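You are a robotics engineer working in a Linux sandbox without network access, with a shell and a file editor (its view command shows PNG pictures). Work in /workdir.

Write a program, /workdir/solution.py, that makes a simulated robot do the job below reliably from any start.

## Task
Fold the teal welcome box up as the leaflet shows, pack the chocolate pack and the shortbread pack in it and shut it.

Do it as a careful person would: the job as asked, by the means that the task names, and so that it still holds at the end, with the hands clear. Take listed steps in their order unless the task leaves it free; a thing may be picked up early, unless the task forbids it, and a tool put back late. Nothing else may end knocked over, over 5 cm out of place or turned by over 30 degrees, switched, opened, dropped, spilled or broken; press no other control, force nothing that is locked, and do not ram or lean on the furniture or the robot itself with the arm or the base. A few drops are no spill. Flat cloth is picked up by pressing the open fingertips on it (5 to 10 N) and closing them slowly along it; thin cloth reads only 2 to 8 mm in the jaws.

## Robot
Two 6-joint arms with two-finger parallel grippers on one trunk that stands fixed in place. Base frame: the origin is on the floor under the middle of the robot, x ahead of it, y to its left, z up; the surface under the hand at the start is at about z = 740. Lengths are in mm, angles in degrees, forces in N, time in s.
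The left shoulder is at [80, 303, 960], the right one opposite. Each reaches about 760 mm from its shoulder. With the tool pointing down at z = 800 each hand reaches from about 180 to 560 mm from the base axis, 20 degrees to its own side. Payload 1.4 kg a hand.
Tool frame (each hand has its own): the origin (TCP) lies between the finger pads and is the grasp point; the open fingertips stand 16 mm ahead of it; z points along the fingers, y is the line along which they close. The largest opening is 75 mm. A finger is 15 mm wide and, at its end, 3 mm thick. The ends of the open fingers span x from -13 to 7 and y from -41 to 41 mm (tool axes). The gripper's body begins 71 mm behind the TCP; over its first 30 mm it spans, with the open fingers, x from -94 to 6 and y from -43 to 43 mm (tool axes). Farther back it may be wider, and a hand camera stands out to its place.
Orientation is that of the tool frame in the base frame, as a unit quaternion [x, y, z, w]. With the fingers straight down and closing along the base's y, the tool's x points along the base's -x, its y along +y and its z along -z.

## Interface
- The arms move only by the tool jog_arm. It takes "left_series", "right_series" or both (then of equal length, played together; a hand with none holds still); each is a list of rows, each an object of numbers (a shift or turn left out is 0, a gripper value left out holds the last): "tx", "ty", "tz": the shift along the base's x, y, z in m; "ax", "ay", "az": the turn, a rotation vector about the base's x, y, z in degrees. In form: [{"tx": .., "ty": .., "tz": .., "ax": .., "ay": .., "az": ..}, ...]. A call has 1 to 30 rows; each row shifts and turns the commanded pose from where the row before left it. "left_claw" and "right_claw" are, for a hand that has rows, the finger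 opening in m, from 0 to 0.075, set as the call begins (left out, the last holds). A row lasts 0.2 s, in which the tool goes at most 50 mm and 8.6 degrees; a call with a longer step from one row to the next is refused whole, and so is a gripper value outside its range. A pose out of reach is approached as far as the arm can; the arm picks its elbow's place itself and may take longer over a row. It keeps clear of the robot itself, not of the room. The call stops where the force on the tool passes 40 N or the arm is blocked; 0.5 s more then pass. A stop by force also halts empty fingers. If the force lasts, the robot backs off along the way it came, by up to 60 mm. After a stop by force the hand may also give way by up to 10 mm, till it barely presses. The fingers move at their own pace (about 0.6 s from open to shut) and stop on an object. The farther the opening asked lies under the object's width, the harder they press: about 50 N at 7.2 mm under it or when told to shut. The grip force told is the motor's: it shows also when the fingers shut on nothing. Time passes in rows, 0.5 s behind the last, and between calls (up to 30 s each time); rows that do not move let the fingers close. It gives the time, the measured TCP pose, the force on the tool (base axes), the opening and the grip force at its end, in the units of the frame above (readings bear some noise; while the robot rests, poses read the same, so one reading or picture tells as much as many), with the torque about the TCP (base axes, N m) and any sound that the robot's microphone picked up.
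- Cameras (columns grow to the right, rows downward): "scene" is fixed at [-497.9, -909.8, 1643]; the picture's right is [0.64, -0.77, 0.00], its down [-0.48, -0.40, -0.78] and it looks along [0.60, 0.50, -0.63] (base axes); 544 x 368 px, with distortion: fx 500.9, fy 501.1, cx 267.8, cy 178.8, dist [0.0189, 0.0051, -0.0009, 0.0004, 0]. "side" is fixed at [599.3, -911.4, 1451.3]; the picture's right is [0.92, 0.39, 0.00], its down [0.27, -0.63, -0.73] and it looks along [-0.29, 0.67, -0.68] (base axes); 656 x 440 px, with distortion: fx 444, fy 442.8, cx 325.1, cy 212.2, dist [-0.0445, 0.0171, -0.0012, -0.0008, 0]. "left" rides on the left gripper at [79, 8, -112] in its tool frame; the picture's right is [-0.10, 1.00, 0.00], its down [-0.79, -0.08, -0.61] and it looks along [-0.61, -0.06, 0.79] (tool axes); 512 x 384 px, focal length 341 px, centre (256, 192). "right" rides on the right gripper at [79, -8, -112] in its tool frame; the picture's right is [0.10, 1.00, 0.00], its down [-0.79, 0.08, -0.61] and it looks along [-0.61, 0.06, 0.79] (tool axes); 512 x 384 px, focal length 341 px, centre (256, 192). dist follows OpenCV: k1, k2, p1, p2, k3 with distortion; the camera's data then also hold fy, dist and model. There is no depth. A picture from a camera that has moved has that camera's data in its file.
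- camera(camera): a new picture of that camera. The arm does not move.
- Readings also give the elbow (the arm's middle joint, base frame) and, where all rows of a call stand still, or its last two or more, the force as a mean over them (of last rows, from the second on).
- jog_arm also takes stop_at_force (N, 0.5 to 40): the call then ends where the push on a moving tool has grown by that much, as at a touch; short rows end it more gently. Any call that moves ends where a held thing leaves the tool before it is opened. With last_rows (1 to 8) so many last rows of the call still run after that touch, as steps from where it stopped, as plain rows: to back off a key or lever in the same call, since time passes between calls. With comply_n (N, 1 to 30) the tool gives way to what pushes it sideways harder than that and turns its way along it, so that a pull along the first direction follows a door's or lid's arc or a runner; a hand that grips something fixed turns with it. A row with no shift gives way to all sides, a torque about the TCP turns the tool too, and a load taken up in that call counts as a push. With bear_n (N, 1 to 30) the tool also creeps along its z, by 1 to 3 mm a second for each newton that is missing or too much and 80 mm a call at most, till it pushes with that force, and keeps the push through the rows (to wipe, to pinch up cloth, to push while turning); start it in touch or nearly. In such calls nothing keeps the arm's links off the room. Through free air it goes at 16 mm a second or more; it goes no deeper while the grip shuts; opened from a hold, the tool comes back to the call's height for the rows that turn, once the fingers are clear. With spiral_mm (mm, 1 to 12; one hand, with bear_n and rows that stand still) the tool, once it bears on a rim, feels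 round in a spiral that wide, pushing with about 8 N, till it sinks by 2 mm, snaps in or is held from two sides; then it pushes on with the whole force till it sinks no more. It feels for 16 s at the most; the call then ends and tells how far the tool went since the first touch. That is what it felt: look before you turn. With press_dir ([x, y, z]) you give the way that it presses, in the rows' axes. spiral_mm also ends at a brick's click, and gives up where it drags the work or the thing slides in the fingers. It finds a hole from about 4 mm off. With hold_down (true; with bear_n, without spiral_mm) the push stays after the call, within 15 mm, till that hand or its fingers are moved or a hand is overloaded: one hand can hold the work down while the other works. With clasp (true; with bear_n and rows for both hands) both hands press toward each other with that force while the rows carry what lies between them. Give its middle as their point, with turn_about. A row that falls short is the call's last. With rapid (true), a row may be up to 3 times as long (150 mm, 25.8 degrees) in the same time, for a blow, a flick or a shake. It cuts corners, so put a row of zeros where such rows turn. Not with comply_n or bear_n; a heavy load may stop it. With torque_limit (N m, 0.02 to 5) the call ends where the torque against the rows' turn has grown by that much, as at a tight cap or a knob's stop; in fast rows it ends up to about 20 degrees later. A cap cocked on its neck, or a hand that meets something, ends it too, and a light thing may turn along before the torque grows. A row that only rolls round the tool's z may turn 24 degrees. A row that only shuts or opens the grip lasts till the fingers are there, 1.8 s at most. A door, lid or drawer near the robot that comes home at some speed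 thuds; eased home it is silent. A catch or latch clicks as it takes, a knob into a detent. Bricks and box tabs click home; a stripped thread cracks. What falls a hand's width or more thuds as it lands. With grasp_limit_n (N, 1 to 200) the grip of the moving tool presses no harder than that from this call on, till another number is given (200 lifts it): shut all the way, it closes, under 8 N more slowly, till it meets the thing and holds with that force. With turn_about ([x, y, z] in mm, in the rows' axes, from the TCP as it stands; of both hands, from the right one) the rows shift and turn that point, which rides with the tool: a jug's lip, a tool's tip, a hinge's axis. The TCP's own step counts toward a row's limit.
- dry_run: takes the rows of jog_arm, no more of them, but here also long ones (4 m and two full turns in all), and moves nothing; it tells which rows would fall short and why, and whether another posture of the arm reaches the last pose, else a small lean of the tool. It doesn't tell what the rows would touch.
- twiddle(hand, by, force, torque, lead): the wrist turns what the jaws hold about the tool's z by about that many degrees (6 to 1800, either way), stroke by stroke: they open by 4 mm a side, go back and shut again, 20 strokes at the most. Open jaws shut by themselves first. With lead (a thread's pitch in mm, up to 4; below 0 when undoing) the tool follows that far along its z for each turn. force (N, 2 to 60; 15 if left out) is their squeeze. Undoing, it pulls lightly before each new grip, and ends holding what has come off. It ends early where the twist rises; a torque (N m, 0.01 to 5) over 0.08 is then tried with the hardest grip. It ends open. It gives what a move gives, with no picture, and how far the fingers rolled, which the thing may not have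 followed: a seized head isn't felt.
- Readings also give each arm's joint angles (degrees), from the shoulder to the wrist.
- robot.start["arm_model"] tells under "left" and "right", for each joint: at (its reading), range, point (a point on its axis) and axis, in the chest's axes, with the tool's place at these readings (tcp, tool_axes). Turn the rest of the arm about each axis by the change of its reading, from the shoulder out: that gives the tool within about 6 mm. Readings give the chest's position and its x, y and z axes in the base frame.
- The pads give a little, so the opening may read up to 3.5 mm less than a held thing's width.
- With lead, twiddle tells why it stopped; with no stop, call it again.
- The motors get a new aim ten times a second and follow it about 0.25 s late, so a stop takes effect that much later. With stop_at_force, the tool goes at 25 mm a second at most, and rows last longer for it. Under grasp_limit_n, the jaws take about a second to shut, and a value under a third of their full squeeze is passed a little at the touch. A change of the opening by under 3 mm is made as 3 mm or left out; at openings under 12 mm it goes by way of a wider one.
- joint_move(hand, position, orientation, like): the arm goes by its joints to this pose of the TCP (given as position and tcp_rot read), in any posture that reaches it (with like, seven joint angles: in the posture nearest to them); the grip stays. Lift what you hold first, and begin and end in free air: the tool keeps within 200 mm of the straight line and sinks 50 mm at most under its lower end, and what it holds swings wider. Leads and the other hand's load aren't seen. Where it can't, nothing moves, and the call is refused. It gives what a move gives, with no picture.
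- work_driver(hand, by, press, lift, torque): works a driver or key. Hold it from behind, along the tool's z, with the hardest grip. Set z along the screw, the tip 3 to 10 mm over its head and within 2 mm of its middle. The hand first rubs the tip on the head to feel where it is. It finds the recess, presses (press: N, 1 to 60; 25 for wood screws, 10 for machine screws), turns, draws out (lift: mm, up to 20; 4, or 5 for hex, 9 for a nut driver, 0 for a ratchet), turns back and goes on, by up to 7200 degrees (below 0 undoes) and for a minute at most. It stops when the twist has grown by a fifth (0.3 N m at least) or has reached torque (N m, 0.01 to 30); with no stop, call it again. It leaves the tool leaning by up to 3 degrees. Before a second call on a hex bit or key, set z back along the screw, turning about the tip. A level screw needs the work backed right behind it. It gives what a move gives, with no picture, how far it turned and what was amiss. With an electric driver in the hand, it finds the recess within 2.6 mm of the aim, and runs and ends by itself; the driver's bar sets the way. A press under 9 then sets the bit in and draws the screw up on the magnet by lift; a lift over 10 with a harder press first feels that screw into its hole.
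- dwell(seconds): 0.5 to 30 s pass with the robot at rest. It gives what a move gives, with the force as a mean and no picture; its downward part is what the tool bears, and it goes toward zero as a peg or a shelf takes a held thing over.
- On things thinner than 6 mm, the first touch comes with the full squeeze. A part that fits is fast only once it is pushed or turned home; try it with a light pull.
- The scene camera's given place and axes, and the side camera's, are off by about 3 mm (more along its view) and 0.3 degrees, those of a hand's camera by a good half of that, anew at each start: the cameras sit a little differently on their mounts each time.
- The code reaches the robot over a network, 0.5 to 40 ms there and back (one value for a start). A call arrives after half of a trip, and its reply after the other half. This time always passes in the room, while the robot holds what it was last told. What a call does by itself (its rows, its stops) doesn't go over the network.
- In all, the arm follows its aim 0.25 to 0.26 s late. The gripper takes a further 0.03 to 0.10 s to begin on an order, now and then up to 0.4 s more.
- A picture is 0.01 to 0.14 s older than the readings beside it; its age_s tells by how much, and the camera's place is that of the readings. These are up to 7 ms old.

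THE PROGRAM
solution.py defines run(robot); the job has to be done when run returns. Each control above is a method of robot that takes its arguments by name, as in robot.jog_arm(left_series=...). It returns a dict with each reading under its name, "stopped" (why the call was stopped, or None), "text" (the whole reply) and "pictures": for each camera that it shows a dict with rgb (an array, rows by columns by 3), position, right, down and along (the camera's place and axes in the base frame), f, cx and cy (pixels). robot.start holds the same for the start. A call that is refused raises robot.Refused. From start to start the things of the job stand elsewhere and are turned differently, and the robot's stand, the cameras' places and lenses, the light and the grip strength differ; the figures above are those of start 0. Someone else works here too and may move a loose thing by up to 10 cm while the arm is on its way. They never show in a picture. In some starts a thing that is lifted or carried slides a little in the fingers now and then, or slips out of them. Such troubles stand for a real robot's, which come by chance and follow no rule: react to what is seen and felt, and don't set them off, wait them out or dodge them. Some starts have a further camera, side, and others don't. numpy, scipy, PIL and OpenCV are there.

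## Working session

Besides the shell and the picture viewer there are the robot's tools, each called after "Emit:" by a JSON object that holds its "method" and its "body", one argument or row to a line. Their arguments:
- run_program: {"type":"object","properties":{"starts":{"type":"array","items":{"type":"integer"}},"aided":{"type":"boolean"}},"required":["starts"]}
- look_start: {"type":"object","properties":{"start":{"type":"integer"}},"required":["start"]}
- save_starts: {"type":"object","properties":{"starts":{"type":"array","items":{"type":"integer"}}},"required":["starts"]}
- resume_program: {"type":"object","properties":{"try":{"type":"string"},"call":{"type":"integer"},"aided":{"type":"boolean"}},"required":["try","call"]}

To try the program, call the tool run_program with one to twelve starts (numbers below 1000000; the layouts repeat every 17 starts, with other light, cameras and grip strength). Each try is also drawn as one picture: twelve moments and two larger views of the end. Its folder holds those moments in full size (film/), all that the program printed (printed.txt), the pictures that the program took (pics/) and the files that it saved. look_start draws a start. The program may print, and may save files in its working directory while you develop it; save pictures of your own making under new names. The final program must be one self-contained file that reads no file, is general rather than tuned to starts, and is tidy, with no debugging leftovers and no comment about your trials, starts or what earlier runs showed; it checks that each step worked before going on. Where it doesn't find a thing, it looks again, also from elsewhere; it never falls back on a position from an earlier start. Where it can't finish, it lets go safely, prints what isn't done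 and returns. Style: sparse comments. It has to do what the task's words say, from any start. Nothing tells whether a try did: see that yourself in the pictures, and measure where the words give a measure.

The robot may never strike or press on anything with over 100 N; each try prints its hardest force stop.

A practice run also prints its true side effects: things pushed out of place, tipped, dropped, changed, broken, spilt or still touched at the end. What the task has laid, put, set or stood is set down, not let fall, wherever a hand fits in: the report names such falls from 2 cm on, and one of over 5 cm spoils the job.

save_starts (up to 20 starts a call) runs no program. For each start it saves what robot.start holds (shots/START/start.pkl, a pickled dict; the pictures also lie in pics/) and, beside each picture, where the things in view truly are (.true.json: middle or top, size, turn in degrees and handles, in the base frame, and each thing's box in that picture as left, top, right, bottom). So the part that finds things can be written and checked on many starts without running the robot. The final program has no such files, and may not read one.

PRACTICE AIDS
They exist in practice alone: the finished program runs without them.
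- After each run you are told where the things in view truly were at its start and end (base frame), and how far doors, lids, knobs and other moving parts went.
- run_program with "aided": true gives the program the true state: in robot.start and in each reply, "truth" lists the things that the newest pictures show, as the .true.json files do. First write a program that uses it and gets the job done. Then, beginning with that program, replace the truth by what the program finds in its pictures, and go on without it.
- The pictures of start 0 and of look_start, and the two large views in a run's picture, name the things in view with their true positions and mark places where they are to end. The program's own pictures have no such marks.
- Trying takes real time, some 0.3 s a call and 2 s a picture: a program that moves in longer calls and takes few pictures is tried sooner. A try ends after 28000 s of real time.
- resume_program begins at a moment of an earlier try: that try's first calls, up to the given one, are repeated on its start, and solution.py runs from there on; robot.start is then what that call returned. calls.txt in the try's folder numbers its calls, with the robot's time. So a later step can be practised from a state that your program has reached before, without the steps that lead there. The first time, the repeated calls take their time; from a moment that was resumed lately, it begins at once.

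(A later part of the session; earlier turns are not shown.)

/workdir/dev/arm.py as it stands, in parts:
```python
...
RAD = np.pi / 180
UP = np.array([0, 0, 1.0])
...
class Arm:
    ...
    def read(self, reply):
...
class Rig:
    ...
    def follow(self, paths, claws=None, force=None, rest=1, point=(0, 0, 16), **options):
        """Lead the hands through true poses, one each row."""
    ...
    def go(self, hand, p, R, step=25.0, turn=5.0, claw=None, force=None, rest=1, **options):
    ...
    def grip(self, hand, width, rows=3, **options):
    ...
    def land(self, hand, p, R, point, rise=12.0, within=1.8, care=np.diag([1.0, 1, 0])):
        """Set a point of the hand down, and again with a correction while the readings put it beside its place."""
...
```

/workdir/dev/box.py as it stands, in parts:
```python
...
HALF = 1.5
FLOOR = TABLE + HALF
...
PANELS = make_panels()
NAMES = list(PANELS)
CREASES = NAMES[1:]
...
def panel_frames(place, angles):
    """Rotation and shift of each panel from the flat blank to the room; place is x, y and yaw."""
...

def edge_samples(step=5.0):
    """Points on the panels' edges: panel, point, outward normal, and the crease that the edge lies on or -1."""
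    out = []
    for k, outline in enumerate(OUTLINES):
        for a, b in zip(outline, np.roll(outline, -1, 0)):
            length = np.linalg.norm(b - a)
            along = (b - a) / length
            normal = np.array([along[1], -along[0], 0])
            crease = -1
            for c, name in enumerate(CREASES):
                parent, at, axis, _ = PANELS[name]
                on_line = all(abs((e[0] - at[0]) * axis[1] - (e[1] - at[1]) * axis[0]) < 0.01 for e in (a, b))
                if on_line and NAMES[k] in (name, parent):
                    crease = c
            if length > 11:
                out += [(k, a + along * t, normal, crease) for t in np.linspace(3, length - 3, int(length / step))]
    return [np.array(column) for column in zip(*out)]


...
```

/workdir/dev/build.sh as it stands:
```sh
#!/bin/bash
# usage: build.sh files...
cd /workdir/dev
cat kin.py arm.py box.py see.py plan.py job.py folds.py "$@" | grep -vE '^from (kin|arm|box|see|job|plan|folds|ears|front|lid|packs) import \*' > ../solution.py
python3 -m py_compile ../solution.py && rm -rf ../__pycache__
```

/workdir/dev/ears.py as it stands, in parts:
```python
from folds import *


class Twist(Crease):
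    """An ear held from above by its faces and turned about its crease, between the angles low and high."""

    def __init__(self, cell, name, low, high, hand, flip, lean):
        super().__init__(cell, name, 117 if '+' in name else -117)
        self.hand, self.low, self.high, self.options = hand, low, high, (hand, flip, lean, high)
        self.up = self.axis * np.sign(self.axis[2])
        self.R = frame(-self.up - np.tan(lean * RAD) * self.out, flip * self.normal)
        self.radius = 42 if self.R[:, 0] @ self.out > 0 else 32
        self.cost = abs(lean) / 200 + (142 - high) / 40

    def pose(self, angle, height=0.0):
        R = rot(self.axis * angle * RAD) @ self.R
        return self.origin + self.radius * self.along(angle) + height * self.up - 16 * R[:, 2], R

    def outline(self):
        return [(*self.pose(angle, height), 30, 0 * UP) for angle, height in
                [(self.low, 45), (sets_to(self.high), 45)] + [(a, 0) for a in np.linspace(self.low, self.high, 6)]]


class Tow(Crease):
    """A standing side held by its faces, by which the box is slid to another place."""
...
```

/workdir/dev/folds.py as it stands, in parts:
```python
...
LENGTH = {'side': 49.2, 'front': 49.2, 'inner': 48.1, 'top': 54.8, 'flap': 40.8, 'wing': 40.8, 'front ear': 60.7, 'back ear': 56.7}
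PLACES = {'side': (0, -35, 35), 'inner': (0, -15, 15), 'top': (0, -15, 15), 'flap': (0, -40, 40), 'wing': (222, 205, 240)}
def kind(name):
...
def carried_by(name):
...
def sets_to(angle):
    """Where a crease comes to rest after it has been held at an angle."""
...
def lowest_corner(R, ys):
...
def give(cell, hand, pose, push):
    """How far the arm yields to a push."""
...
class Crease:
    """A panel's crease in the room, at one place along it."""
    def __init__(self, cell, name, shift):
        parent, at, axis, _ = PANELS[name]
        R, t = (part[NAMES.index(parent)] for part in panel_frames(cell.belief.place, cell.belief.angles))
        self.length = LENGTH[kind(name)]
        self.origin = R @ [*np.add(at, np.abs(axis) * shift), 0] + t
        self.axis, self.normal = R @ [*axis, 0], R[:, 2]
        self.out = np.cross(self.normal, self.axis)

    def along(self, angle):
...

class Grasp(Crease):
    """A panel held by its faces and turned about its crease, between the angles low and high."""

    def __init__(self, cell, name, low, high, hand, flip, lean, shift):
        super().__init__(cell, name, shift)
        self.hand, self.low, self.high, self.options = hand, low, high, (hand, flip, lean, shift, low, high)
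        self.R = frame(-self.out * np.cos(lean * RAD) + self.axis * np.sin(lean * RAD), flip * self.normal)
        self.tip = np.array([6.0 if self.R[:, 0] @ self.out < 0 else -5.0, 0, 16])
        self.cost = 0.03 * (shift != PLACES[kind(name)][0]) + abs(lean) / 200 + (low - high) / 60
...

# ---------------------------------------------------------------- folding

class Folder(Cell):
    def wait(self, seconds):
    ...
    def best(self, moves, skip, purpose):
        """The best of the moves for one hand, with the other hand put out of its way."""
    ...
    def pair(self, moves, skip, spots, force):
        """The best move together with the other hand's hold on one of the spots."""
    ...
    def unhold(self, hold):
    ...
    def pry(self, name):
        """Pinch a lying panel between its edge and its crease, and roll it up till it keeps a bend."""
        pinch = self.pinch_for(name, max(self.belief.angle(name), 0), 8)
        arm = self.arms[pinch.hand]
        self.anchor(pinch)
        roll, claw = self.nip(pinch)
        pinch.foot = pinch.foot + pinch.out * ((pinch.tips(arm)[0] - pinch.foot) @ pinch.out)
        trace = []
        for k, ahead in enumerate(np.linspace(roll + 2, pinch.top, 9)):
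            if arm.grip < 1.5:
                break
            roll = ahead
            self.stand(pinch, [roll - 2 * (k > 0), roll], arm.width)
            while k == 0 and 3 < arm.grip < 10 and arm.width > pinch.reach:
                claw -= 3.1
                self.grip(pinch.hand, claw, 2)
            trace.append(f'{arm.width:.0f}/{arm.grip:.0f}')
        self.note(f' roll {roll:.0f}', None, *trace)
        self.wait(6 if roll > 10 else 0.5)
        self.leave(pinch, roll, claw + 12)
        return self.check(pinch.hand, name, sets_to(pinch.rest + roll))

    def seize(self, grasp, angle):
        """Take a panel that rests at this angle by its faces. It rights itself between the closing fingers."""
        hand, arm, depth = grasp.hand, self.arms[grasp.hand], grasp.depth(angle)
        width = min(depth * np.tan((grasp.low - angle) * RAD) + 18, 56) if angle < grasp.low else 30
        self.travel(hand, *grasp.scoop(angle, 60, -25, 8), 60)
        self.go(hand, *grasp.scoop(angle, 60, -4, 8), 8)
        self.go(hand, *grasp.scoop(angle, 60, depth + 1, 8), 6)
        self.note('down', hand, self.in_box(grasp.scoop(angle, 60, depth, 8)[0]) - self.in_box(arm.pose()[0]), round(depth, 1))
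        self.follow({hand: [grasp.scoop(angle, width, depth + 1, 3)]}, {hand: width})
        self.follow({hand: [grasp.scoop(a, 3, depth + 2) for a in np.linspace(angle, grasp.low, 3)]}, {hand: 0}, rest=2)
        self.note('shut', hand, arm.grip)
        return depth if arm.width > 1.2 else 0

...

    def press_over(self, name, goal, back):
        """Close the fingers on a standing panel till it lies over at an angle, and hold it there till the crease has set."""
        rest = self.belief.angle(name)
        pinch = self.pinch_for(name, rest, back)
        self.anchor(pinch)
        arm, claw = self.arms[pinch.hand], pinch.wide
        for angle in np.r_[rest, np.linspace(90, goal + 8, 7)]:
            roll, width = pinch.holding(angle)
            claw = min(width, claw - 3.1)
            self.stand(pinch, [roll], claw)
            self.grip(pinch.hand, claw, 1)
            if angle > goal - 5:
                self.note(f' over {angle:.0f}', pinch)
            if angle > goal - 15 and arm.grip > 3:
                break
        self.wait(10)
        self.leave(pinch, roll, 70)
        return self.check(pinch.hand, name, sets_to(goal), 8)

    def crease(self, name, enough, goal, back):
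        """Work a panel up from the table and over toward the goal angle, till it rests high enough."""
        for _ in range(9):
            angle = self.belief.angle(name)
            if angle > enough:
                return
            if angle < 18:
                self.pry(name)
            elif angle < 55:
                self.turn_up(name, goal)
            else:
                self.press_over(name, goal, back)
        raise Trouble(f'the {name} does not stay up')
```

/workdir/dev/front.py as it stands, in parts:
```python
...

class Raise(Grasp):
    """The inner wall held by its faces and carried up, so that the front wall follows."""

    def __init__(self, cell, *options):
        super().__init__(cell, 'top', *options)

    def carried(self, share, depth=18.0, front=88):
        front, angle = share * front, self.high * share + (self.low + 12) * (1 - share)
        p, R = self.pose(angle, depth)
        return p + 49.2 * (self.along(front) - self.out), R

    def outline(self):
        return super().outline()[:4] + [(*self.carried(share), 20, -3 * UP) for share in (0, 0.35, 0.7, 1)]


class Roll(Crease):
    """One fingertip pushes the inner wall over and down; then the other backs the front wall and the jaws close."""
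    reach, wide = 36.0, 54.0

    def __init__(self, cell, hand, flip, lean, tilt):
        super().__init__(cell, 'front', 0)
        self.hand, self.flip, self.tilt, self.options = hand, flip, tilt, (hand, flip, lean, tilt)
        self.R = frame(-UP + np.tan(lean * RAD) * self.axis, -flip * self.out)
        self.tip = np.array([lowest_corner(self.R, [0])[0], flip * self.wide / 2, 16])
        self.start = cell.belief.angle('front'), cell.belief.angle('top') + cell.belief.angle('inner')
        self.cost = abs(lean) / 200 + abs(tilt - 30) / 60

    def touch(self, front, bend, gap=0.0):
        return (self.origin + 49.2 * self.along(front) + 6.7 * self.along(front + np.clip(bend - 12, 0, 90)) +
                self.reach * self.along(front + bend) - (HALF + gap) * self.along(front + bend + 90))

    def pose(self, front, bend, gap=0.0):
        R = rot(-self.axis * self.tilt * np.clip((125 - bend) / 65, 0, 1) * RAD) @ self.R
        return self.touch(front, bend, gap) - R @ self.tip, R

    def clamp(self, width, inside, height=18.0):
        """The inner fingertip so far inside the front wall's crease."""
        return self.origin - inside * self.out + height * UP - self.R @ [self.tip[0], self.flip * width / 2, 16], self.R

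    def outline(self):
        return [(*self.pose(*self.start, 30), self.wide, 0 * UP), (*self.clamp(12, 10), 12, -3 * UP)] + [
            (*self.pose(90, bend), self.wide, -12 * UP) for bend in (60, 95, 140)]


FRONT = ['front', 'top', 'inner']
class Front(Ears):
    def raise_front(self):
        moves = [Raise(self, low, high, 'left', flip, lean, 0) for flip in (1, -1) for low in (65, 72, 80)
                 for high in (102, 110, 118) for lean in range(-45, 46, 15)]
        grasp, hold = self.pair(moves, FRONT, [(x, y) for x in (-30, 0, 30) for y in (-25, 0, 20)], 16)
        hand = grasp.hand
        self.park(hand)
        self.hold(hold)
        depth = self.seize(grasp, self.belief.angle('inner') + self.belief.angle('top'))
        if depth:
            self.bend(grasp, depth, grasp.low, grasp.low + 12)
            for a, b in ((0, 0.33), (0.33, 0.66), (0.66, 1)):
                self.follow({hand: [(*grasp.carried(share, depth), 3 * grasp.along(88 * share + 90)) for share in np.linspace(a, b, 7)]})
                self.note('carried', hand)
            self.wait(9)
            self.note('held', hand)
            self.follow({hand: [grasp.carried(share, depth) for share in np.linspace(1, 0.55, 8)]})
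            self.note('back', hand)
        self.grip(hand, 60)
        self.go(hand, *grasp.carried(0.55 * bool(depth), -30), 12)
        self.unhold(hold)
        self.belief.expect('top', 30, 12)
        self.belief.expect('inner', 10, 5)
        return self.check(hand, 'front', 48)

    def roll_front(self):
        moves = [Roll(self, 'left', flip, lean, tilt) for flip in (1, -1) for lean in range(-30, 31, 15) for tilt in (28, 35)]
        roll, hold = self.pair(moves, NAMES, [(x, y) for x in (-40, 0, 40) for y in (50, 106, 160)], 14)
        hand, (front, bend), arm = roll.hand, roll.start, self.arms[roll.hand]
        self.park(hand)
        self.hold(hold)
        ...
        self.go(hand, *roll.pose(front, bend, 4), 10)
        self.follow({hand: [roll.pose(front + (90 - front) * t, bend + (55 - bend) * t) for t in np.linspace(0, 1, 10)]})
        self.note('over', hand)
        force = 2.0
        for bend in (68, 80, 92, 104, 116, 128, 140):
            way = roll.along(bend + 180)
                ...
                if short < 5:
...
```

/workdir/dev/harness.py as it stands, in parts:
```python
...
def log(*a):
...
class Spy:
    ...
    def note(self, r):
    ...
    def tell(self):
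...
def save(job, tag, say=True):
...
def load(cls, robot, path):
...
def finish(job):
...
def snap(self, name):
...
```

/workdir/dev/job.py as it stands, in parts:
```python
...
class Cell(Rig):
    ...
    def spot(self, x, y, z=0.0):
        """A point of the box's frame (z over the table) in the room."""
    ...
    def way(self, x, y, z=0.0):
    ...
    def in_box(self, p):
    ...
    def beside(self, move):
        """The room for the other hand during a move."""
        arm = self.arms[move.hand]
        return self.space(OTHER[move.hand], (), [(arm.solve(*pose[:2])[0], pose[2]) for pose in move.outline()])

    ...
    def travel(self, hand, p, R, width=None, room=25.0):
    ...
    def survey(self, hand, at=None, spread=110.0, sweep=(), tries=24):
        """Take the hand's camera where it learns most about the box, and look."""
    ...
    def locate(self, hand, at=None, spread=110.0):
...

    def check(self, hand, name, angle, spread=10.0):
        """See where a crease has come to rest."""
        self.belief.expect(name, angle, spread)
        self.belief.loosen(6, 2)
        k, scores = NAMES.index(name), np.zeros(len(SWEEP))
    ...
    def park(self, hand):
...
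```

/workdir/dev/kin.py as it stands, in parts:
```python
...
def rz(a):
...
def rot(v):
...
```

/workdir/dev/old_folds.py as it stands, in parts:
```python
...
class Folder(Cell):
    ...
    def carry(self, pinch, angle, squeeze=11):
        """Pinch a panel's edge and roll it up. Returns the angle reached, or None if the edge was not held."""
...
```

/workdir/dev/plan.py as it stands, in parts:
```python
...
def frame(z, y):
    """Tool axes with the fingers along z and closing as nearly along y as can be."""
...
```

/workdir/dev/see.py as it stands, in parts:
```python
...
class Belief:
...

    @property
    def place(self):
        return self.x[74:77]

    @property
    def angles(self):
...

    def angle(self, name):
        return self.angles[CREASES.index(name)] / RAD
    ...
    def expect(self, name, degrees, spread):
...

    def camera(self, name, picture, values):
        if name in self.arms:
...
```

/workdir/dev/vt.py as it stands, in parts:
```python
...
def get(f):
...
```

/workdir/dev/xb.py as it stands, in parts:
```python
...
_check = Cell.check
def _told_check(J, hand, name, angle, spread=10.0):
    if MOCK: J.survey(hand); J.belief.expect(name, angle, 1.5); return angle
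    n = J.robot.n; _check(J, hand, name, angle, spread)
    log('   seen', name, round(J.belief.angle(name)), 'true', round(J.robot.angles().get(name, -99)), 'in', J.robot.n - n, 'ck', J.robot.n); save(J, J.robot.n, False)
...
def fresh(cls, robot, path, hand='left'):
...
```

```bash
cd /workdir/dev; python3 - <<'E'
s=open('folds.py').read()
s=s.replace("""        arm = self.arms[move.hand]""","""        arm = self.arms[move.hand]""")
open('folds.py','w').write(s)
s=open('job.py').read()
s=s.replace("for pose in move.outline()])","for pose in move.outline()[:getattr(move, 'shared', None)]])")
open('job.py','w').write(s)
s=open('front.py').read()
a=s.index("class Raise"); b=s.index("class Roll")
s=s[:a]+'''class Raise(Grasp):
    """The inner wall held by its faces and carried up, so that the front wall follows, then bent over at the wall's top."""
    shared = 7

    def __init__(self, cell, *options):
        super().__init__(cell, 'top', *options)

    def carried(self, front, angle, depth=18.0):
        p, R = self.pose(angle, depth)
        return p + 49.2 * (self.along(front) - self.out), R

    def outline(self):
        return super().outline()[:3] + [(*self.carried(front, angle), 20, 0 * UP) for front, angle in
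                                        ((0, 77), (30, 85), (60, 94), (88, 102), (45, 115), (28, self.high))]


'''+s[b:]
a=s.index("    def raise_front"); b=s.index("    def roll_front")
s=s[:a]+'''    def carry(self, grasp, depth, start, end, lift=0.0):
        self.follow({grasp.hand: [(*grasp.carried(front, angle, depth), lift * grasp.along(front + 90))
                                  for front, angle in np.linspace(start, end, 12)]})
        self.note(f'carried {end}', grasp.hand)

    def raise_front(self):
        moves = [Raise(self, low, high, 'left', flip, lean, 0) for flip in (1, -1) for low in (65, 72)
                 for high in (135, 142, 148) for lean in range(-45, 46, 15)]
        grasp, hold = self.pair(moves, FRONT, [(x, y) for x in (-30, 0, 30) for y in (-25, 0, 20)], 16)
        hand = grasp.hand
        self.park(hand)
        self.hold(hold)
        depth = self.seize(grasp, self.belief.angle('inner') + self.belief.angle('top'))
        last = (0, grasp.low)
        if depth:
            self.bend(grasp, depth, grasp.low, 77)
            self.carry(grasp, depth, (0, 77), (90, 102), 3)
            self.wait(7)
            self.carry(grasp, depth, (90, 102), (50, 102))
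        self.unhold(hold)
        if depth:
            self.park(hold.hand)
            last = (38, 105)
            self.carry(grasp, depth, (50, 102), (26, grasp.high), -2)
            self.wait(8)
            self.note('held', hand)
            self.carry(grasp, depth, (26, grasp.high), last)
        self.grip(hand, 40)
        self.go(hand, *grasp.carried(*last, -30), 12)
        self.belief.expect('top', 60, 10)
        self.belief.expect('inner', 5, 4)
        return self.check(hand, 'front', 38)

'''+s[b:]
s=s.replace("""    def touch(self, front, bend, gap=0.0):
        return (self.origin + 49.2 * self.along(front) + 6.7 * self.along(front + np.clip(bend - 12, 0, 90)) +
                self.reach * self.along(front + bend) - (HALF + gap) * self.along(front + bend + 90))
""","""    def touch(self, front, bend, gap=0.0):
        reach = np.interp(front, (40, 90), (24, self.reach))
        return (self.origin + 49.2 * self.along(front) + 6.7 * self.along(front + np.clip(bend - 8, 0, 90)) +
                reach * self.along(front + bend) - (HALF + gap) * self.along(front + bend + 90))
""")
s=s.replace("""        self.follow({hand: [roll.pose(front + (90 - front) * t, bend + (55 - bend) * t) for t in np.linspace(0, 1, 10)]})
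        self.note('over', hand)
        force = 2.0
        for bend in (68, 80, 92, 104, 116, 128, 140):""","""        for a in (0, 0.25, 0.5, 0.75):
            self.follow({hand: [roll.pose(front + (90 - front) * t, bend + (80 - bend) * t) for t in np.linspace(a, a + 0.25, 4)]})
            p, R = arm.pose()
            self.note('over', None, self.in_box(p + R @ roll.tip))
        force = 2.0
        for bend in (92, 104, 116, 128, 140):""")
open('front.py','w').write(s)
E
cat > x14.py <<'E'
def run(robot):
    J = fresh(Front, robot, '048_start10/ck_pried.pkl'); robot = J.robot
    try:
        J.raise_front(); save(J, 'raised')
        if J.belief.angle('front') > 25: J.roll_front()
        J.park('left'); J.park('right'); J.snap('scene'); log(robot.tell()); save(J, 'all')
    except Trouble as e: log(e)
    finally: finish(J)
E
./build.sh ears.py front.py harness.py xb.py x14.py; python3 mock.py; grep pair /tmp/mock/log.txt
```

```text
mock calls 51 sim 87 real 7
418 pair  ('left', -1, 45, 0, 65, 148) 0.91 ('right', 30, 20, 60, 40, 180) 0.76 T 403,-17 y178 side+=77 side-=81 fear+=83 fear-=77 bear+=84 bear-=79 top=16
439 pair  ('left', -1, 0, 28) 1 ('right', 40, 160, 60, 20, 180) 1.0 T 403,-17 y178 
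```

Emit:
{"method": "resume_program", "body": {
  "try": "048_start10",
  "call": 417,
  "aided": true
}}

```text
start 10: the program ran to its end; ended at 913 s after 60 calls; force stops 0; side effects: none; picture: runs/052_start10/film.png
truly, at the start (base frame, mm): teal welcome box middle [354.0, -43.0, 741.0], turned 177.0 degrees; chocolate pack middle [479.0, 314.0, 749.0], turned 81.0 degrees; teal welcome box inside top [354.0, -45.0, 743.0], turned 177.0 degrees; shortbread pack middle [265.0, 203.0, 750.0], turned 0.0 degrees; teal welcome box right side middle [238.0, -37.0, 741.0], turned to 0.0 degrees (shut 90.0, open 0.0); teal welcome box inner wall middle [363.0, 118.0, 741.0], turned to 0.0 degrees (shut 90.0, open 0.0); teal welcome box right front ear middle [244.0, 70.0, 741.0], turned to -0.0 degrees (shut 90.0, open 0.0); teal welcome box wall top middle [362.0, 91.0, 741.0], turned to -0.0 degrees (shut 90.0, open 0.0); teal welcome box right back ear middle [232.0, -142.0, 741.0], turned to 0.0 degrees (shut 90.0, open 0.0); teal welcome box front wall middle [360.0, 63.0, 741.0], turned to -0.0 degrees (shut 90.0, open 0.0); teal welcome box back wall middle [348.0, -150.0, 741.0], turned to -0.0 degrees (shut 90.0, open 0.0); teal welcome box left side middle [470.0, -50.0, 741.0], turned to 0.0 degrees (shut 90.0, open 0.0); teal welcome box right lid wing middle [237.0, -248.0, 741.0], turned to 0.0 degrees (shut 90.0, open 0.0); teal welcome box left front ear middle [476.0, 57.0, 741.0], turned to -0.0 degrees (shut 90.0, open 0.0); teal welcome box left back ear middle [464.0, -155.0, 741.0], turned to 0.0 degrees (shut 90.0, open 0.0); teal welcome box lid middle [342.0, -250.0, 741.0], turned to 0.0 degrees (shut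 90.0, open 0.0)
truly, at the end (base frame, mm): teal welcome box middle [405.0, 3.0, 742.0], turned 179.0 degrees; chocolate pack middle [479.0, 314.0, 749.0], turned 81.0 degrees; teal welcome box inside top [405.0, 1.0, 743.0], turned 179.0 degrees; shortbread pack middle [265.0, 203.0, 750.0], turned 0.0 degrees; teal welcome box lid flap middle [401.0, -301.0, 742.0], turned to 0.6 degrees (shut 90.0, open 0.0); teal welcome box right lid wing middle [296.0, -206.0, 742.0], turned to 0.3 degrees (shut 90.0, open 0.0); teal welcome box lid middle [402.0, -204.0, 741.0], turned to 0.0 degrees (shut 90.0, open 0.0); teal welcome box left lid wing middle [508.0, -209.0, 742.0], turned to 0.3 degrees (shut 90.0, open 0.0); teal welcome box wall top middle [406.0, 82.0, 791.0], turned to 77.8 degrees (shut 90.0, open 0.0); teal welcome box right front ear middle [343.0, 82.0, 767.0], turned to 89.6 degrees (shut 90.0, open 0.0); teal welcome box right back ear middle [339.0, -77.0, 767.0], turned to 83.8 degrees (shut 90.0, open 0.0); teal welcome box front wall middle [406.0, 85.0, 766.0], turned to 89.5 degrees (shut 90.0, open 0.0); teal welcome box back wall middle [403.0, -103.0, 742.0], turned to -0.0 degrees (shut 90.0, open 0.0); teal welcome box inner wall middle [406.0, 78.0, 768.0], turned to 101.2 degrees (shut 90.0, open 0.0); teal welcome box left back ear middle [469.0, -81.0, 767.0], turned to 78.6 degrees (shut 90.0, open 0.0); teal welcome box left front ear middle [468.0, 81.0, 767.0], turned to 89.6 degrees (shut 90.0, open 0.0)
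truly, parts that move: teal welcome box right side turns from 90 (shut) to 0 (open) degrees: 0 at the start, 0 to 91.6 on the way, 88.6 at the end; teal welcome box inner wall turns from 90 (shut) to 0 (open) degrees: 0 at the start, -0.5 to 104.6 on the way, 101.2 at the end; teal welcome box right front ear turns from 90 (shut) to 0 (open) degrees: -0 at the start, -0 to 110.6 on the way, 89.6 at the end; teal welcome box wall top turns from 90 (shut) to 0 (open) degrees: -0 at the start, -0 to 96.5 on the way, 77.8 at the end; teal welcome box right back ear turns from 90 (shut) to 0 (open) degrees: 0 at the start, 0 to 84 on the way, 83.8 at the end; teal welcome box front wall turns from 90 (shut) to 0 (open) degrees: -0 at the start, -0.1 to 92.3 on the way, 89.5 at the end; teal welcome box back wall turns from 90 (shut) to 0 (open) degrees: -0 at the start, -0.1 to 1.6 on the way, -0 at the end; teal welcome box left side turns from 90 (shut) to 0 (open) degrees: 0 at the start, 0 to 90 on the way, 88.6 at the end
```

```bash
cd /workdir/dev; ./L 170 80 's/ T \([0-9]*,-*[0-9]*\) y/ \1 y/; s/; the commanded.*//' | grep -vE '^look| nip'
```

```text
052_start10
419 pair  ('left', -1, 45, 0, 65, 148) 0.92 ('right', 30, 20, 60, 40, 180) 0.75 403,-17 y178 
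426 down tip [  -4.5 -161.5   17.1] w 59.6 [ 0.2  0.9 -1.4] 12.6 403,-17 y178 
428 shut tip [ -10.2 -149.7   47.3] w 1.8 57.9 405,-19 y176 front=9 top=38 inner=16
429 bend 77 tip [  -9.9 -140.1   51.8] w 1.8 405,-19 y176 top=51
430 carried (90, 102) tip [ -6.9 -71.2  96.6] w 1.8 404,-19 y177 side-=78 fear+=89 fear-=89 front=86 top=16 inner=0
432 carried (50, 102) tip [ -5.7 -99.7  88. ] w 1.8 403,-19 y177 fear+=83 fear-=80 front=57 top=35 inner=9
435 carried (26, 148) tip [ -5.6 -86.6  57.4] w 1.8 406,-9 y177 fear+=86 fear-=84 front=40 top=93 inner=15
436 held tip [ -5.4 -86.1  57.3] w 1.8 405,-9 y177 
437 carried (38, 105) tip [  -7.2 -116.4   79.2] w 1.8 407,-6 y178 fear+=83 fear-=78 front=42 top=59 inner=5
   seen front 42 true 42 in 2 ck 441
== checkpoint raised call 441 t 855.9
441 pair  ('left', -1, 0, 28) 1 ('right', 40, 160, 60, 20, 180) 1.0 407,-6 y178 
448 over  [ -1.7 -98.7  73.9] 407,-6 y178 front=52
449 over  [ -0.1 -79.6  75. ] 407,-6 y178 fear-=82 front=65 top=59
450 over  [  0.4 -62.2  74. ] 407,-6 y178 fear+=85 fear-=85 front=74 top=63
451 over  [  0.4 -44.6  65.1] 407,-6 y178 side+=79 side-=79 fear+=104 fear-=104 front=88
452 roll 92  [  0.1 -39.5  58.3] f 2.0 short 7  407,-6 y178 side+=82 side-=82 fear+=111 fear-=110 front=92 top=66 inner=9
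453 roll 92  [  0.  -40.2  56.5] f 3.3 short 5  407,-6 y178 top=69
454 roll 104  [  1.1 -41.3  45.5] f 4.3 short 2  407,-6 y178 side+=90 side-=89 fear+=105 fear-=102 front=89 top=85 inner=12
455 roll 116  [  1.2 -43.9  40.6] f 4.6 short 3  407,-6 y178 side+=92 fear+=100 fear-=93 top=92 inner=13
456 roll 128  [  1.8 -44.7  39.6] f 5.2 short 8  407,-6 y178 
457 roll 128  [  2.6 -44.4  39.2] f 6.8 short 8  407,-6 y178 inner=16
458 roll 128  [  2.9 -45.3  37.9] f 8.5 short 7  407,-6 y178 fear-=90
459 roll 128  [  3.1 -45.7  37.3] f 9.8 short 6  407,-6 y178 fear+=98 front=87 inner=18
460 roll 128  [  3.6 -46.4  35.8] f 11.0 short 4  407,-6 y178 inner=21
461 roll 140  [  7.7 -69.8  15.3] f 11.8 short -20  404,0 y180 fear+=90 top=96 inner=63
462 clamp 47 tip [  9.2 -91.   11.4] w 47.5 1.1  404,3 y180 
463 clamp 40 tip [ 10.1 -87.9  12. ] w 39.6 0.7  404,3 y180 inner=61
464 clamp 33 tip [ 10.7 -82.7  12.5] w 33.0 0.8  404,4 y180 side+=90 inner=60
465 clamp 27 tip [ 10.8 -79.   14.6] w 27.3 1.3  404,4 y180 z743 t1 
466 clamp 21 tip [ 10.2 -81.4  15.9] w 21.3 3.9  404,4 y180 z743 t1 top=91 inner=71
467 clamp 15 tip [  9.9 -81.3  17.4] w 18.0 26.5  404,3 y180 z744 t2 front=89 top=82 inner=84
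   ! 468 jog_arm stopped in row 2 (left hand): the held thing left the tool
468 clamp 10 tip [  8.9 -85.9  16.9] w 9.7 2.5  405,3 y179 z743 t1 top=75 inner=105
469 squeeze tip [  8.9 -85.7  16.9] w 8.8 31.6  405,3 y179 z743 t1 
471 open tip [  8.7 -85.7  16.9] w 22.9 0.0  405,3 y179 inner=102
474 off tip [  7.2 -81.4 127.4] w 22.9 405,3 y179 top=78
T 405,3 y179 
== checkpoint all call 477 t 913.1
```

```bash
cd /workdir/runs/052_start10; python3 - <<'E'
import pickle
T=pickle.load(open('trace.pkl','rb'))
keys=set()
for n,name,k,r,_ in T:
    keys|=set(r)
    if n in (461,467,468,469): print(n,name,[l for l in r['text'].split('\n') if not l.startswith(('left_','right_','chest'))])
print(keys)
print([t for t in T[-1][3]['truth'] if 'inner' in t['name']])
E
grep -il -E 'click|sound' /workdir/runs/*/log.txt | head
```

```text
461 jog_arm ['time: 886.3', "left joints allow a turn about the tool's z of: [140.0, -90.0]"]
467 jog_arm ['time: 892.6', "left joints allow a turn about the tool's z of: [150.0, -90.0]"]
468 jog_arm ['time: 894.0', "left joints allow a turn about the tool's z of: [150.0, -90.0]", 'stopped in row 2 (left hand): the held thing left the tool; the commanded pose is now the measured one']
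469 jog_arm ['time: 895.3', "left joints allow a turn about the tool's z of: [150.0, -90.0]"]
{'right_torque', 'left_position', 'left_grip_force', 'time', 'right_width', 'chest position', 'text', 'right_position', 'right_elbow', 'right_grip_force', 'left_joint angles', "left joints allow a turn about the tool's z of", 'left_mean force', 'truth', 'taken', "right joints allow a turn about the tool's z of", 'left_elbow', 'right_joint angles', 'right_mean force', 'left_wrist_force', 'left_tcp_rot', 'left_width', 'stopped', 'right_tcp_rot', 'stopped in row 2 (left hand)', 'right_wrist_force', 'chest axes', 'left_torque'}
[{'name': 'teal welcome box inner wall', 'centre': [406.0, 78.0, 768.0], 'handles': [[406.0, 77.0, 752.0]], 'moves': 'turns', 'axis': [1.0, -0.01, 0.0], 'pivot': [406.0, 78.0, 792.0], 'now': 101.2, 'shut_open': [90.0, 0.0]}]
```

View /workdir/runs/052_start10/film.png

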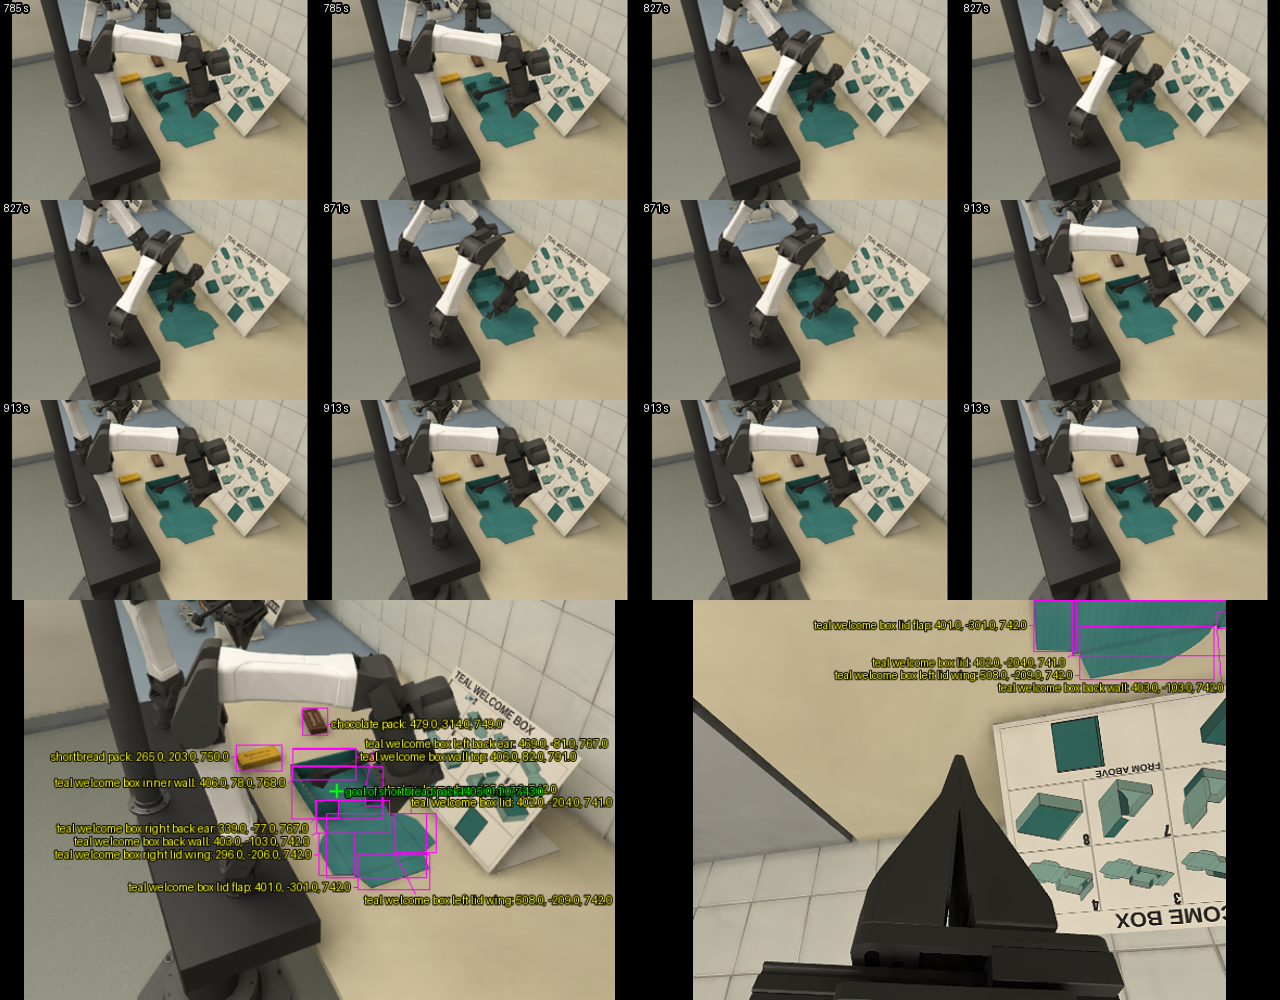

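```bash
cd /workdir/dev; cp folds.py old_folds6.py; cp front.py old_front6.py; cp ears.py old_ears6.py; python3 - <<'E'
s=open('folds.py').read()
a=s.index("class Grasp(Crease)"); b=s.index("# ---------------------------------------------------------------- folding")
s=s[:a]+'''class Grip(Crease):
    """A panel held by its faces and taken through shapes of the box. A stage is a shape (degrees by crease, or a place),
    a lift in N that leads the hand on the way there, and the seconds for which the shape is held."""
    opening = 30

    def __init__(self, cell, name, hand, flip, lean, shift, radius, stages, cost, held=None):
        super().__init__(cell, name, shift)
        self.name, self.hand, self.stages, self.cost, self.options = name, hand, stages, cost, (hand, flip, lean, shift, stages[1][0])
        at, axis = (np.array([*part, 0.0]) for part in PANELS[name][1:3])
        out = np.cross(UP, axis)
        self.R = frame(-out * np.cos(lean * RAD) + axis * np.sin(lean * RAD), flip * UP)
        self.tip = np.array([6.0 if self.R[:, 0] @ out < 0 else -5.0, 0, 16])
        self.p = at + np.abs(axis) * shift + radius * out - self.R @ self.tip
        self.states, self.held = [cell.belief.state], held or len(stages)
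        for shape, _, _ in stages:
            self.states.append(shaped(self.states[-1], shape))
        del self.states[0]

    def pose(self, state, back=0.0):
        R, t = panel_frame(state, self.name)
        return R @ (self.p - back * self.R[:, 2]) + t, R @ self.R

    def steps(self, k, degrees=6.0):
        a, b = self.states[k - 1:k + 1]
        far = np.linalg.norm(self.pose(a)[0] - self.pose(b)[0]) / 2.5
        return np.linspace(a, b, int(max(np.abs(b - a)[2:].max() / RAD, far) / degrees) + 2)[1:]

    def approach(self):
        return [self.pose(self.states[0], back) for back in (45, 0)]

    def outline(self, shared=False):
        states = [state for k in range(1, self.held if shared else len(self.states)) for state in self.steps(k, 36)]
        return [(*pose, self.opening, 0 * UP) for pose in self.approach()] + [(*self.pose(state), 3, 0 * UP) for state in states] + [
            (*self.pose(self.states[-1], 45), 30, 0 * UP)] * (not shared or self.held == len(self.states))


class Scoop(Grip):
    """A grip on a panel that lies low: one finger goes behind its edge, and it rights itself between the closing fingers."""
    opening = 60

    def __init__(self, cell, name, rest, hand, flip, lean, shift, stages, cost, held=None):
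        self.rest, self.low = rest, stages[0][0][name]
        room = LENGTH[kind(name)] * np.sin(rest * RAD) + HALF * (1 - np.cos(rest * RAD)) - 3 * np.cos(self.low * RAD) - 1
        self.depth = min(room / np.sin(self.low * RAD), 18)
        super().__init__(cell, name, hand, flip, lean, shift, LENGTH[kind(name)] - self.depth, stages, cost, held)

    def behind(self, angle, width, depth, gap=0.0):
        R = self.pose(self.states[0])[1]
        edge = self.origin + self.along(angle) * self.length - self.along(angle + 90) * HALF
        return edge - depth * self.along(self.low) + (width / 2 - gap) * self.along(self.low + 90) - R @ self.tip, R

    def approach(self):
        return [self.behind(self.rest, 60, depth, 8) for depth in (-25, -4, self.depth + 1)]


'''+s[b:]
a=s.index("    def seize(self"); b=s.index("    def press_over")
s=s[:a]+'''    def seize(self, grip):
        hand, (first, *others) = grip.hand, grip.approach()
        self.travel(hand, *first, grip.opening)
        for pose in others:
            self.go(hand, *pose, 7)
        if isinstance(grip, Scoop):
            width = min(grip.depth * np.tan((grip.low - grip.rest) * RAD) + 18, 56) if grip.rest < grip.low else 30
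            self.follow({hand: [grip.behind(grip.rest, width, grip.depth + 1, 3)]}, {hand: width})
            self.follow({hand: [grip.behind(a, 3, grip.depth + 2) for a in np.linspace(grip.rest, grip.low, 3)]}, {hand: 0}, rest=2)
        else:
            self.grip(hand, 0, 2)
        self.note('shut', hand)
        return 1.2 < self.arms[hand].width < 5

    def work(self, grips, skip, purpose, spots=(), force=0):
        """Carry out the best of the grips, with the other hand holding the box on one of the spots, and see what came of it."""
        grip, hold = self.pair(grips, skip, spots, force) if spots else (self.best(grips, skip, purpose), None)
        hand, state = grip.hand, grip.states[0]
        if hold:
            self.park(hand)
            self.hold(hold)
        for k, (shape, lift, seconds) in list(enumerate(grip.stages))[1:] if self.seize(grip) else ():
            if k == grip.held:
                self.unhold(hold)
                self.park(hold.hand)
                hold = None
            lead = next(iter(shape)) if lift else 'base'
            self.follow({hand: [(*grip.pose(state), lift * panel_frame(state, lead)[0][:, 2]) for state in grip.steps(k)]})
            state = grip.states[k]
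            self.note(f'stage {k}', hand)
            if seconds:
                self.wait(seconds)
        self.grip(hand, self.arms[hand].width + 28)
        self.go(hand, *grip.pose(state, 45), 12)
        if hold:
            self.unhold(hold)
        if state is not grip.states[0]:
            self.belief.assume(state)
        return hand

    def turn_up(self, name):
        """Take a side by its faces and hold it over till the crease has set."""
        rest = self.belief.angle(name)
        hand = self.work([Scoop(self, name, rest, hand, flip, lean, shift,
                                [({name: low}, 0, 0), ({name: high}, 0, 9), ({name: sets_to(high) + 4}, 0, 0)],
                                0.03 * bool(shift) + abs(lean) / 200 + (low - high) / 60)
                          for hand in SIGN for flip in (1, -1) for low in (65, 72, 80) for high in (110, 120, 130, 140)
                          for lean in range(-45, 46, 15) for shift in PLACES[kind(name)]], carried_by(name), f'take hold of the {name}')
        return self.check(hand, name)

'''+s[b:]
s=s.replace("self.turn_up(name, goal)","self.turn_up(name)")
s=s.replace("""        parent, at, axis, _ = PANELS[name]
        R, t = (part[NAMES.index(parent)] for part in panel_frames(cell.belief.place, cell.belief.angles))
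        self.length = LENGTH[kind(name)]
""","""        parent, at, axis, _ = PANELS[name]
        R, t = panel_frame(cell.belief.state, parent)
        self.length = LENGTH.get(kind(name))
""")
s=s.replace("""        return self.check(pinch.hand, name, sets_to(pinch.rest + roll))""","""        self.belief.expect(name, sets_to(pinch.rest + roll), 10)
        return self.check(pinch.hand, name)""")
s=s.replace("""        return self.check(pinch.hand, name, sets_to(goal), 8)""","""        self.belief.expect(name, sets_to(goal), 10)
        return self.check(pinch.hand, name)""")
open('folds.py','w').write(s)

s=open('box.py').read()
s=s.replace('''def edge_samples(''','''def panel_frame(state, name):
    """One panel's frame; a state is the place followed by the creases' angles."""
    parent, at, axis, _ = PANELS[name]
    if parent is None:
        return rz(state[2]), np.array([state[0], state[1], FLOOR])
    (R, t), at = panel_frame(state, parent), np.array([*at, 0.0])
    turn = rot(np.array([*axis, 0.0]) * state[3 + CREASES.index(name)])
    return R @ turn, t + R @ (at - turn @ at)


def shaped(state, shape):
    """A state with other angles (degrees, by crease) or another place."""
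    state = state.copy()
    for name, value in shape.items():
        if name == 'place':
            state[:3] = value
        else:
            state[3 + CREASES.index(name)] = value * RAD
    return state


def edge_samples(''')
open('box.py','w').write(s)

s=open('see.py').read()
s=s.replace('''    def angle(self, name):''','''    @property
    def state(self):
        return self.x[self.BOX].copy()

    def angle(self, name):''')
s=s.replace('''    def camera(self, name, picture, values):''','''    def assume(self, state):
        """Expect the box in a state that a hand should have left it in."""
        self.place[:] = state[:3]
        for name, now, angle in zip(CREASES, self.angles.copy(), state[3:]):
            if abs(angle - now) > 1e-3:
                self.expect(name, angle / RAD, 8)

    def camera(self, name, picture, values):''')
open('see.py','w').write(s)

s=open('job.py').read()
s=s.replace("for pose in move.outline()[:getattr(move, 'shared', None)]])","for pose in move.outline(True)])")
s=s.replace('''    def check(self, hand, name, angle, spread=10.0):
        """See where a crease has come to rest."""
        self.belief.expect(name, angle, spread)
''','''    def check(self, hand, name, spread=10.0):
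        """See where a crease has come to rest."""
        self.belief.expect(name, self.belief.angle(name), spread)
''')
open('job.py','w').write(s)
s=open('xb.py').read()
s=s.replace("def _told_check(J, hand, name, angle, spread=10.0):\n    if MOCK: J.survey(hand); J.belief.expect(name, angle, 1.5); return angle\n    n = J.robot.n; _check(J, hand, name, angle, spread)","def _told_check(J, hand, name, spread=10.0):\n    if MOCK: J.survey(hand); return J.belief.angle(name)\n    n = J.robot.n; _check(J, hand, name, spread)")
open('xb.py','w').write(s)

open('ears.py','w').write('''from folds import *


class Ears(Folder):
    def tow(self, place):
        """Slide the box to another place by a side that stands."""
        now = self.belief.place
        place = np.r_[place[:2], now[2] + (place[2] - now[2] + np.pi) % (2 * np.pi) - np.pi]
        self.locate(self.work([Grip(self, name, hand, flip, lean, shift, 27, [({}, 0, 0), ({'place': place}, 0, 0)], abs(lean) / 200 + abs(shift) / 300)
                               for name in ('side+', 'side-') for hand in SIGN for flip in (1, -1) for lean in (-30, -15, 0, 15, 30)
                               for shift in (-30, 0, 30) if self.belief.angle(name) > 60], NAMES, 'move the box'))

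    def twists(self, name, hand, shift, radii, leans):
        """Grips from the upper end of a panel's crease, which turn it over by the wrist."""
        low, down = self.belief.angle(name), -np.sign(Crease(self, name, 0).axis[2])
        return [Grip(self, name, hand, flip, down * (90 - lean), shift, radii[flip * down > 0],
                     [({}, 0, 0), ({name: high}, 0, 8), ({name: sets_to(high) + 3}, 0, 0)], abs(lean) / 200 + (142 - high) / 40)
                for flip in (1, -1) for high in (142, 132, 115, 95, 75, 60) for lean in leans if sets_to(high) > low + 4]

    def fold_ear(self, name):
        grips = self.twists(name, 'left' if 'front' in name else 'right', 117 if '+' in name else -117, {True: 37, False: 26}, range(-30, 46, 15))
        spots = [(x, y) for x in (-40, 40) for y in (-106, -50, 50, 106, 190)]
        return self.check(self.work(grips, carried_by('side' + name[-1]), f'turn the {name}', spots, 10), name)
''')

s=open('front.py').read()
a=s.index("class Raise"); b=s.index("class Roll")
s=s[:a]+s[b:]
s=s.replace("    def outline(self):","    def outline(self, shared=False):")
a=s.index("    def carry(self"); b=s.index("    def roll_front")
s=s[:a]+'''    def raise_front(self):
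        """Carry the front wall up by the inner wall's edge, and then bend it well over at its top."""
        rest = self.belief.angle('top') + self.belief.angle('inner')
        grips = [Scoop(self, 'top', rest, 'left', flip, lean, 0,
                       [({'top': low}, 0, 0), ({'top': 77}, 0, 0), ({'front': 90, 'top': 12}, 3, 7), ({'front': 50, 'top': 52}, 0, 0),
                        ({'front': 26, 'top': high}, -2, 8), ({'front': 40, 'top': 62, 'inner': 5}, 0, 0)],
                       abs(lean) / 200 + (low - high) / 60, 4)
                 for flip in (1, -1) for low in (65, 72) for high in (109, 116, 122) for lean in range(-45, 46, 15)]
        return self.check(self.work(grips, FRONT, 'raise the front', [(x, y) for x in (-30, 0, 30) for y in (-25, 0, 20)], 16), 'front')

'''+s[b:]
open('front.py','w').write(s)

open('lid.py','w').write('''from front import *

LID = carried_by('back')
BASE_SPOTS = [(x, y) for x in (-45, 0, 45) for y in (-20, 10, 35)]


class Lid(Front):
    def seat_front(self):
        moves = [Press(self, hand, 0, -78.1, 52.2, 60, flip, lean) for hand in SIGN for flip in (1, -1) for lean in (-20, -10, 0, 10, 20)]
        press = self.best(moves, NAMES, 'press the front wall home')
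        hand = press.hand
        self.travel(hand, press.p + 30 * UP, press.R, 60)
        self.land(hand, press.p, press.R, press.tip)
        for force in (5, 10, 15, 20, 24):
            self.follow({hand: [(press.p, press.R, -force * UP)]}, point=press.tip)
            self.note(f'press {force}', hand, self.arms[hand].force, self.heard)
        self.wait(8)
        self.unhold(press)
        self.note('off', hand)

    def raise_back(self):
        """Stand the back wall and the lid up by the flap's edge."""
        grips = [Scoop(self, 'flap', self.belief.angle('flap'), 'right', flip, lean, shift,
                       [({'flap': low}, 0, 0), ({'back': 55, 'flap': 8}, 0, 0), ({'back': 90, 'flap': last}, 0, 8), ({'back': 45, 'flap': 6}, 0, 0)],
                       abs(lean) / 200 + low / 60 + abs(shift) / 1000 - last / 100)
                 for flip in (1, -1) for low in (50, 58, 65) for lean in range(-45, 46, 15) for shift in (0, -30, 30) for last in (0, -15)]
        hand = self.work(grips, LID, 'raise the back', BASE_SPOTS, 14)
        self.belief.expect('lid', 0, 3)
        return self.check(hand, 'back')

    def fold_wing(self, name, most=142):
        grips = self.twists(name, 'right', 248, {True: 24, False: 24}, (0, 15, 30, 40, 50))
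        hand = self.work([g for g in grips if g.stages[1][0][name] <= most], [name], f'turn the {name}', BASE_SPOTS, 12)
        self.belief.expect('back', self.belief.angle('back'), 4)
        return self.check(hand, name)

    def fold_flap(self):
        grips = [Grip(self, 'flap', 'right', flip, lean, shift, 22,
                      [({}, 0, 0), ({'back': back, 'flap': high}, 0, 8), ({'back': 65, 'flap': sets_to(high) - 8}, 0, 6),
                       ({'back': 32, 'flap': sets_to(high)}, 0, 0)], abs(lean) / 200 - high / 60 - back / 100 + abs(shift) / 1000)
                 for flip in (1, -1) for lean in range(-45, 46, 15) for shift in (0, -25, 25) for back in (8, 20) for high in (95, 105, 115)]
        hand = self.work(grips, LID, 'turn the flap', BASE_SPOTS, 12)
        self.check(hand, 'back')
        return self.check(hand, 'flap')


class Press:
    """Both open fingertips pressing on a line along the box's x."""

    def __init__(self, cell, hand, x, y, z, width, flip, lean):
        self.hand, self.width, self.push, self.options = hand, width, -22 * UP, (hand, flip, lean)
        self.R = frame(-UP + np.tan(lean * RAD) * cell.way(0, 1), flip * cell.way(1, 0))
        self.tip = lowest_corner(self.R, [0]) if abs(lean) > 5 else np.array([0, 0, 16.0])
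        self.p = cell.spot(x, y, z) - self.R @ self.tip
        self.cost = give(cell, hand, (self.p, self.R), self.push) / 300

    def outline(self, shared=False):
        return [(self.p, self.R, self.width, self.push), (self.p + 60 * UP, self.R, self.width, 0 * UP)]
''')
E
cat > x15.py <<'E'
def run(robot):
    J = fresh(Lid, robot, '052_start10/ck_all.pkl'); robot = J.robot
    try:
        J.seat_front(); save(J, 'seated')
        for k in range(4):
            if J.belief.angle('flap') < 12: J.pry('flap')
        save(J, 'pried')
        J.raise_back(); save(J, 'back')
        for name in ('wing+', 'wing-'):
            for k in range(3):
                if J.belief.angle(name) < 76: J.fold_wing(name)
        save(J, 'wings')
        J.fold_flap()
        J.park('left'); J.park('right'); J.snap('scene'); log(robot.tell()); save(J, 'all')
    except Trouble as e: log(e)
    finally: finish(J)
E
./build.sh ears.py front.py lid.py harness.py xb.py x15.py; python3 mock.py; grep -vE 'nip|stage|shut|press ' /tmp/mock/log.txt | cut -c1-170
```

```text
mock calls 58 sim 82 real 11
490 off tip [ -0.2 -79.  111. ] w 60.0 T 405,3 y179 
== checkpoint seated call 490 t 20.000000000000004
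490 bend the flap  ('right', 1, -12, 0, 36, 8) 1 T 405,3 y179 
513  roll 36  39/9 39/9 39/9 39/9 39/9 39/9 39/9 39/9 39/9 T 405,3 y179 
== checkpoint pried call 518 t 44.79999999999999
518 pair  ('right', 1, -15, 0, {'back': 55, 'flap': 8}) 1 ('left', 0, 10, -60, 20, 180) 1.0 T 405,3 y179 
== checkpoint back call 535 t 82.39999999999996
there is no room for both hands
```

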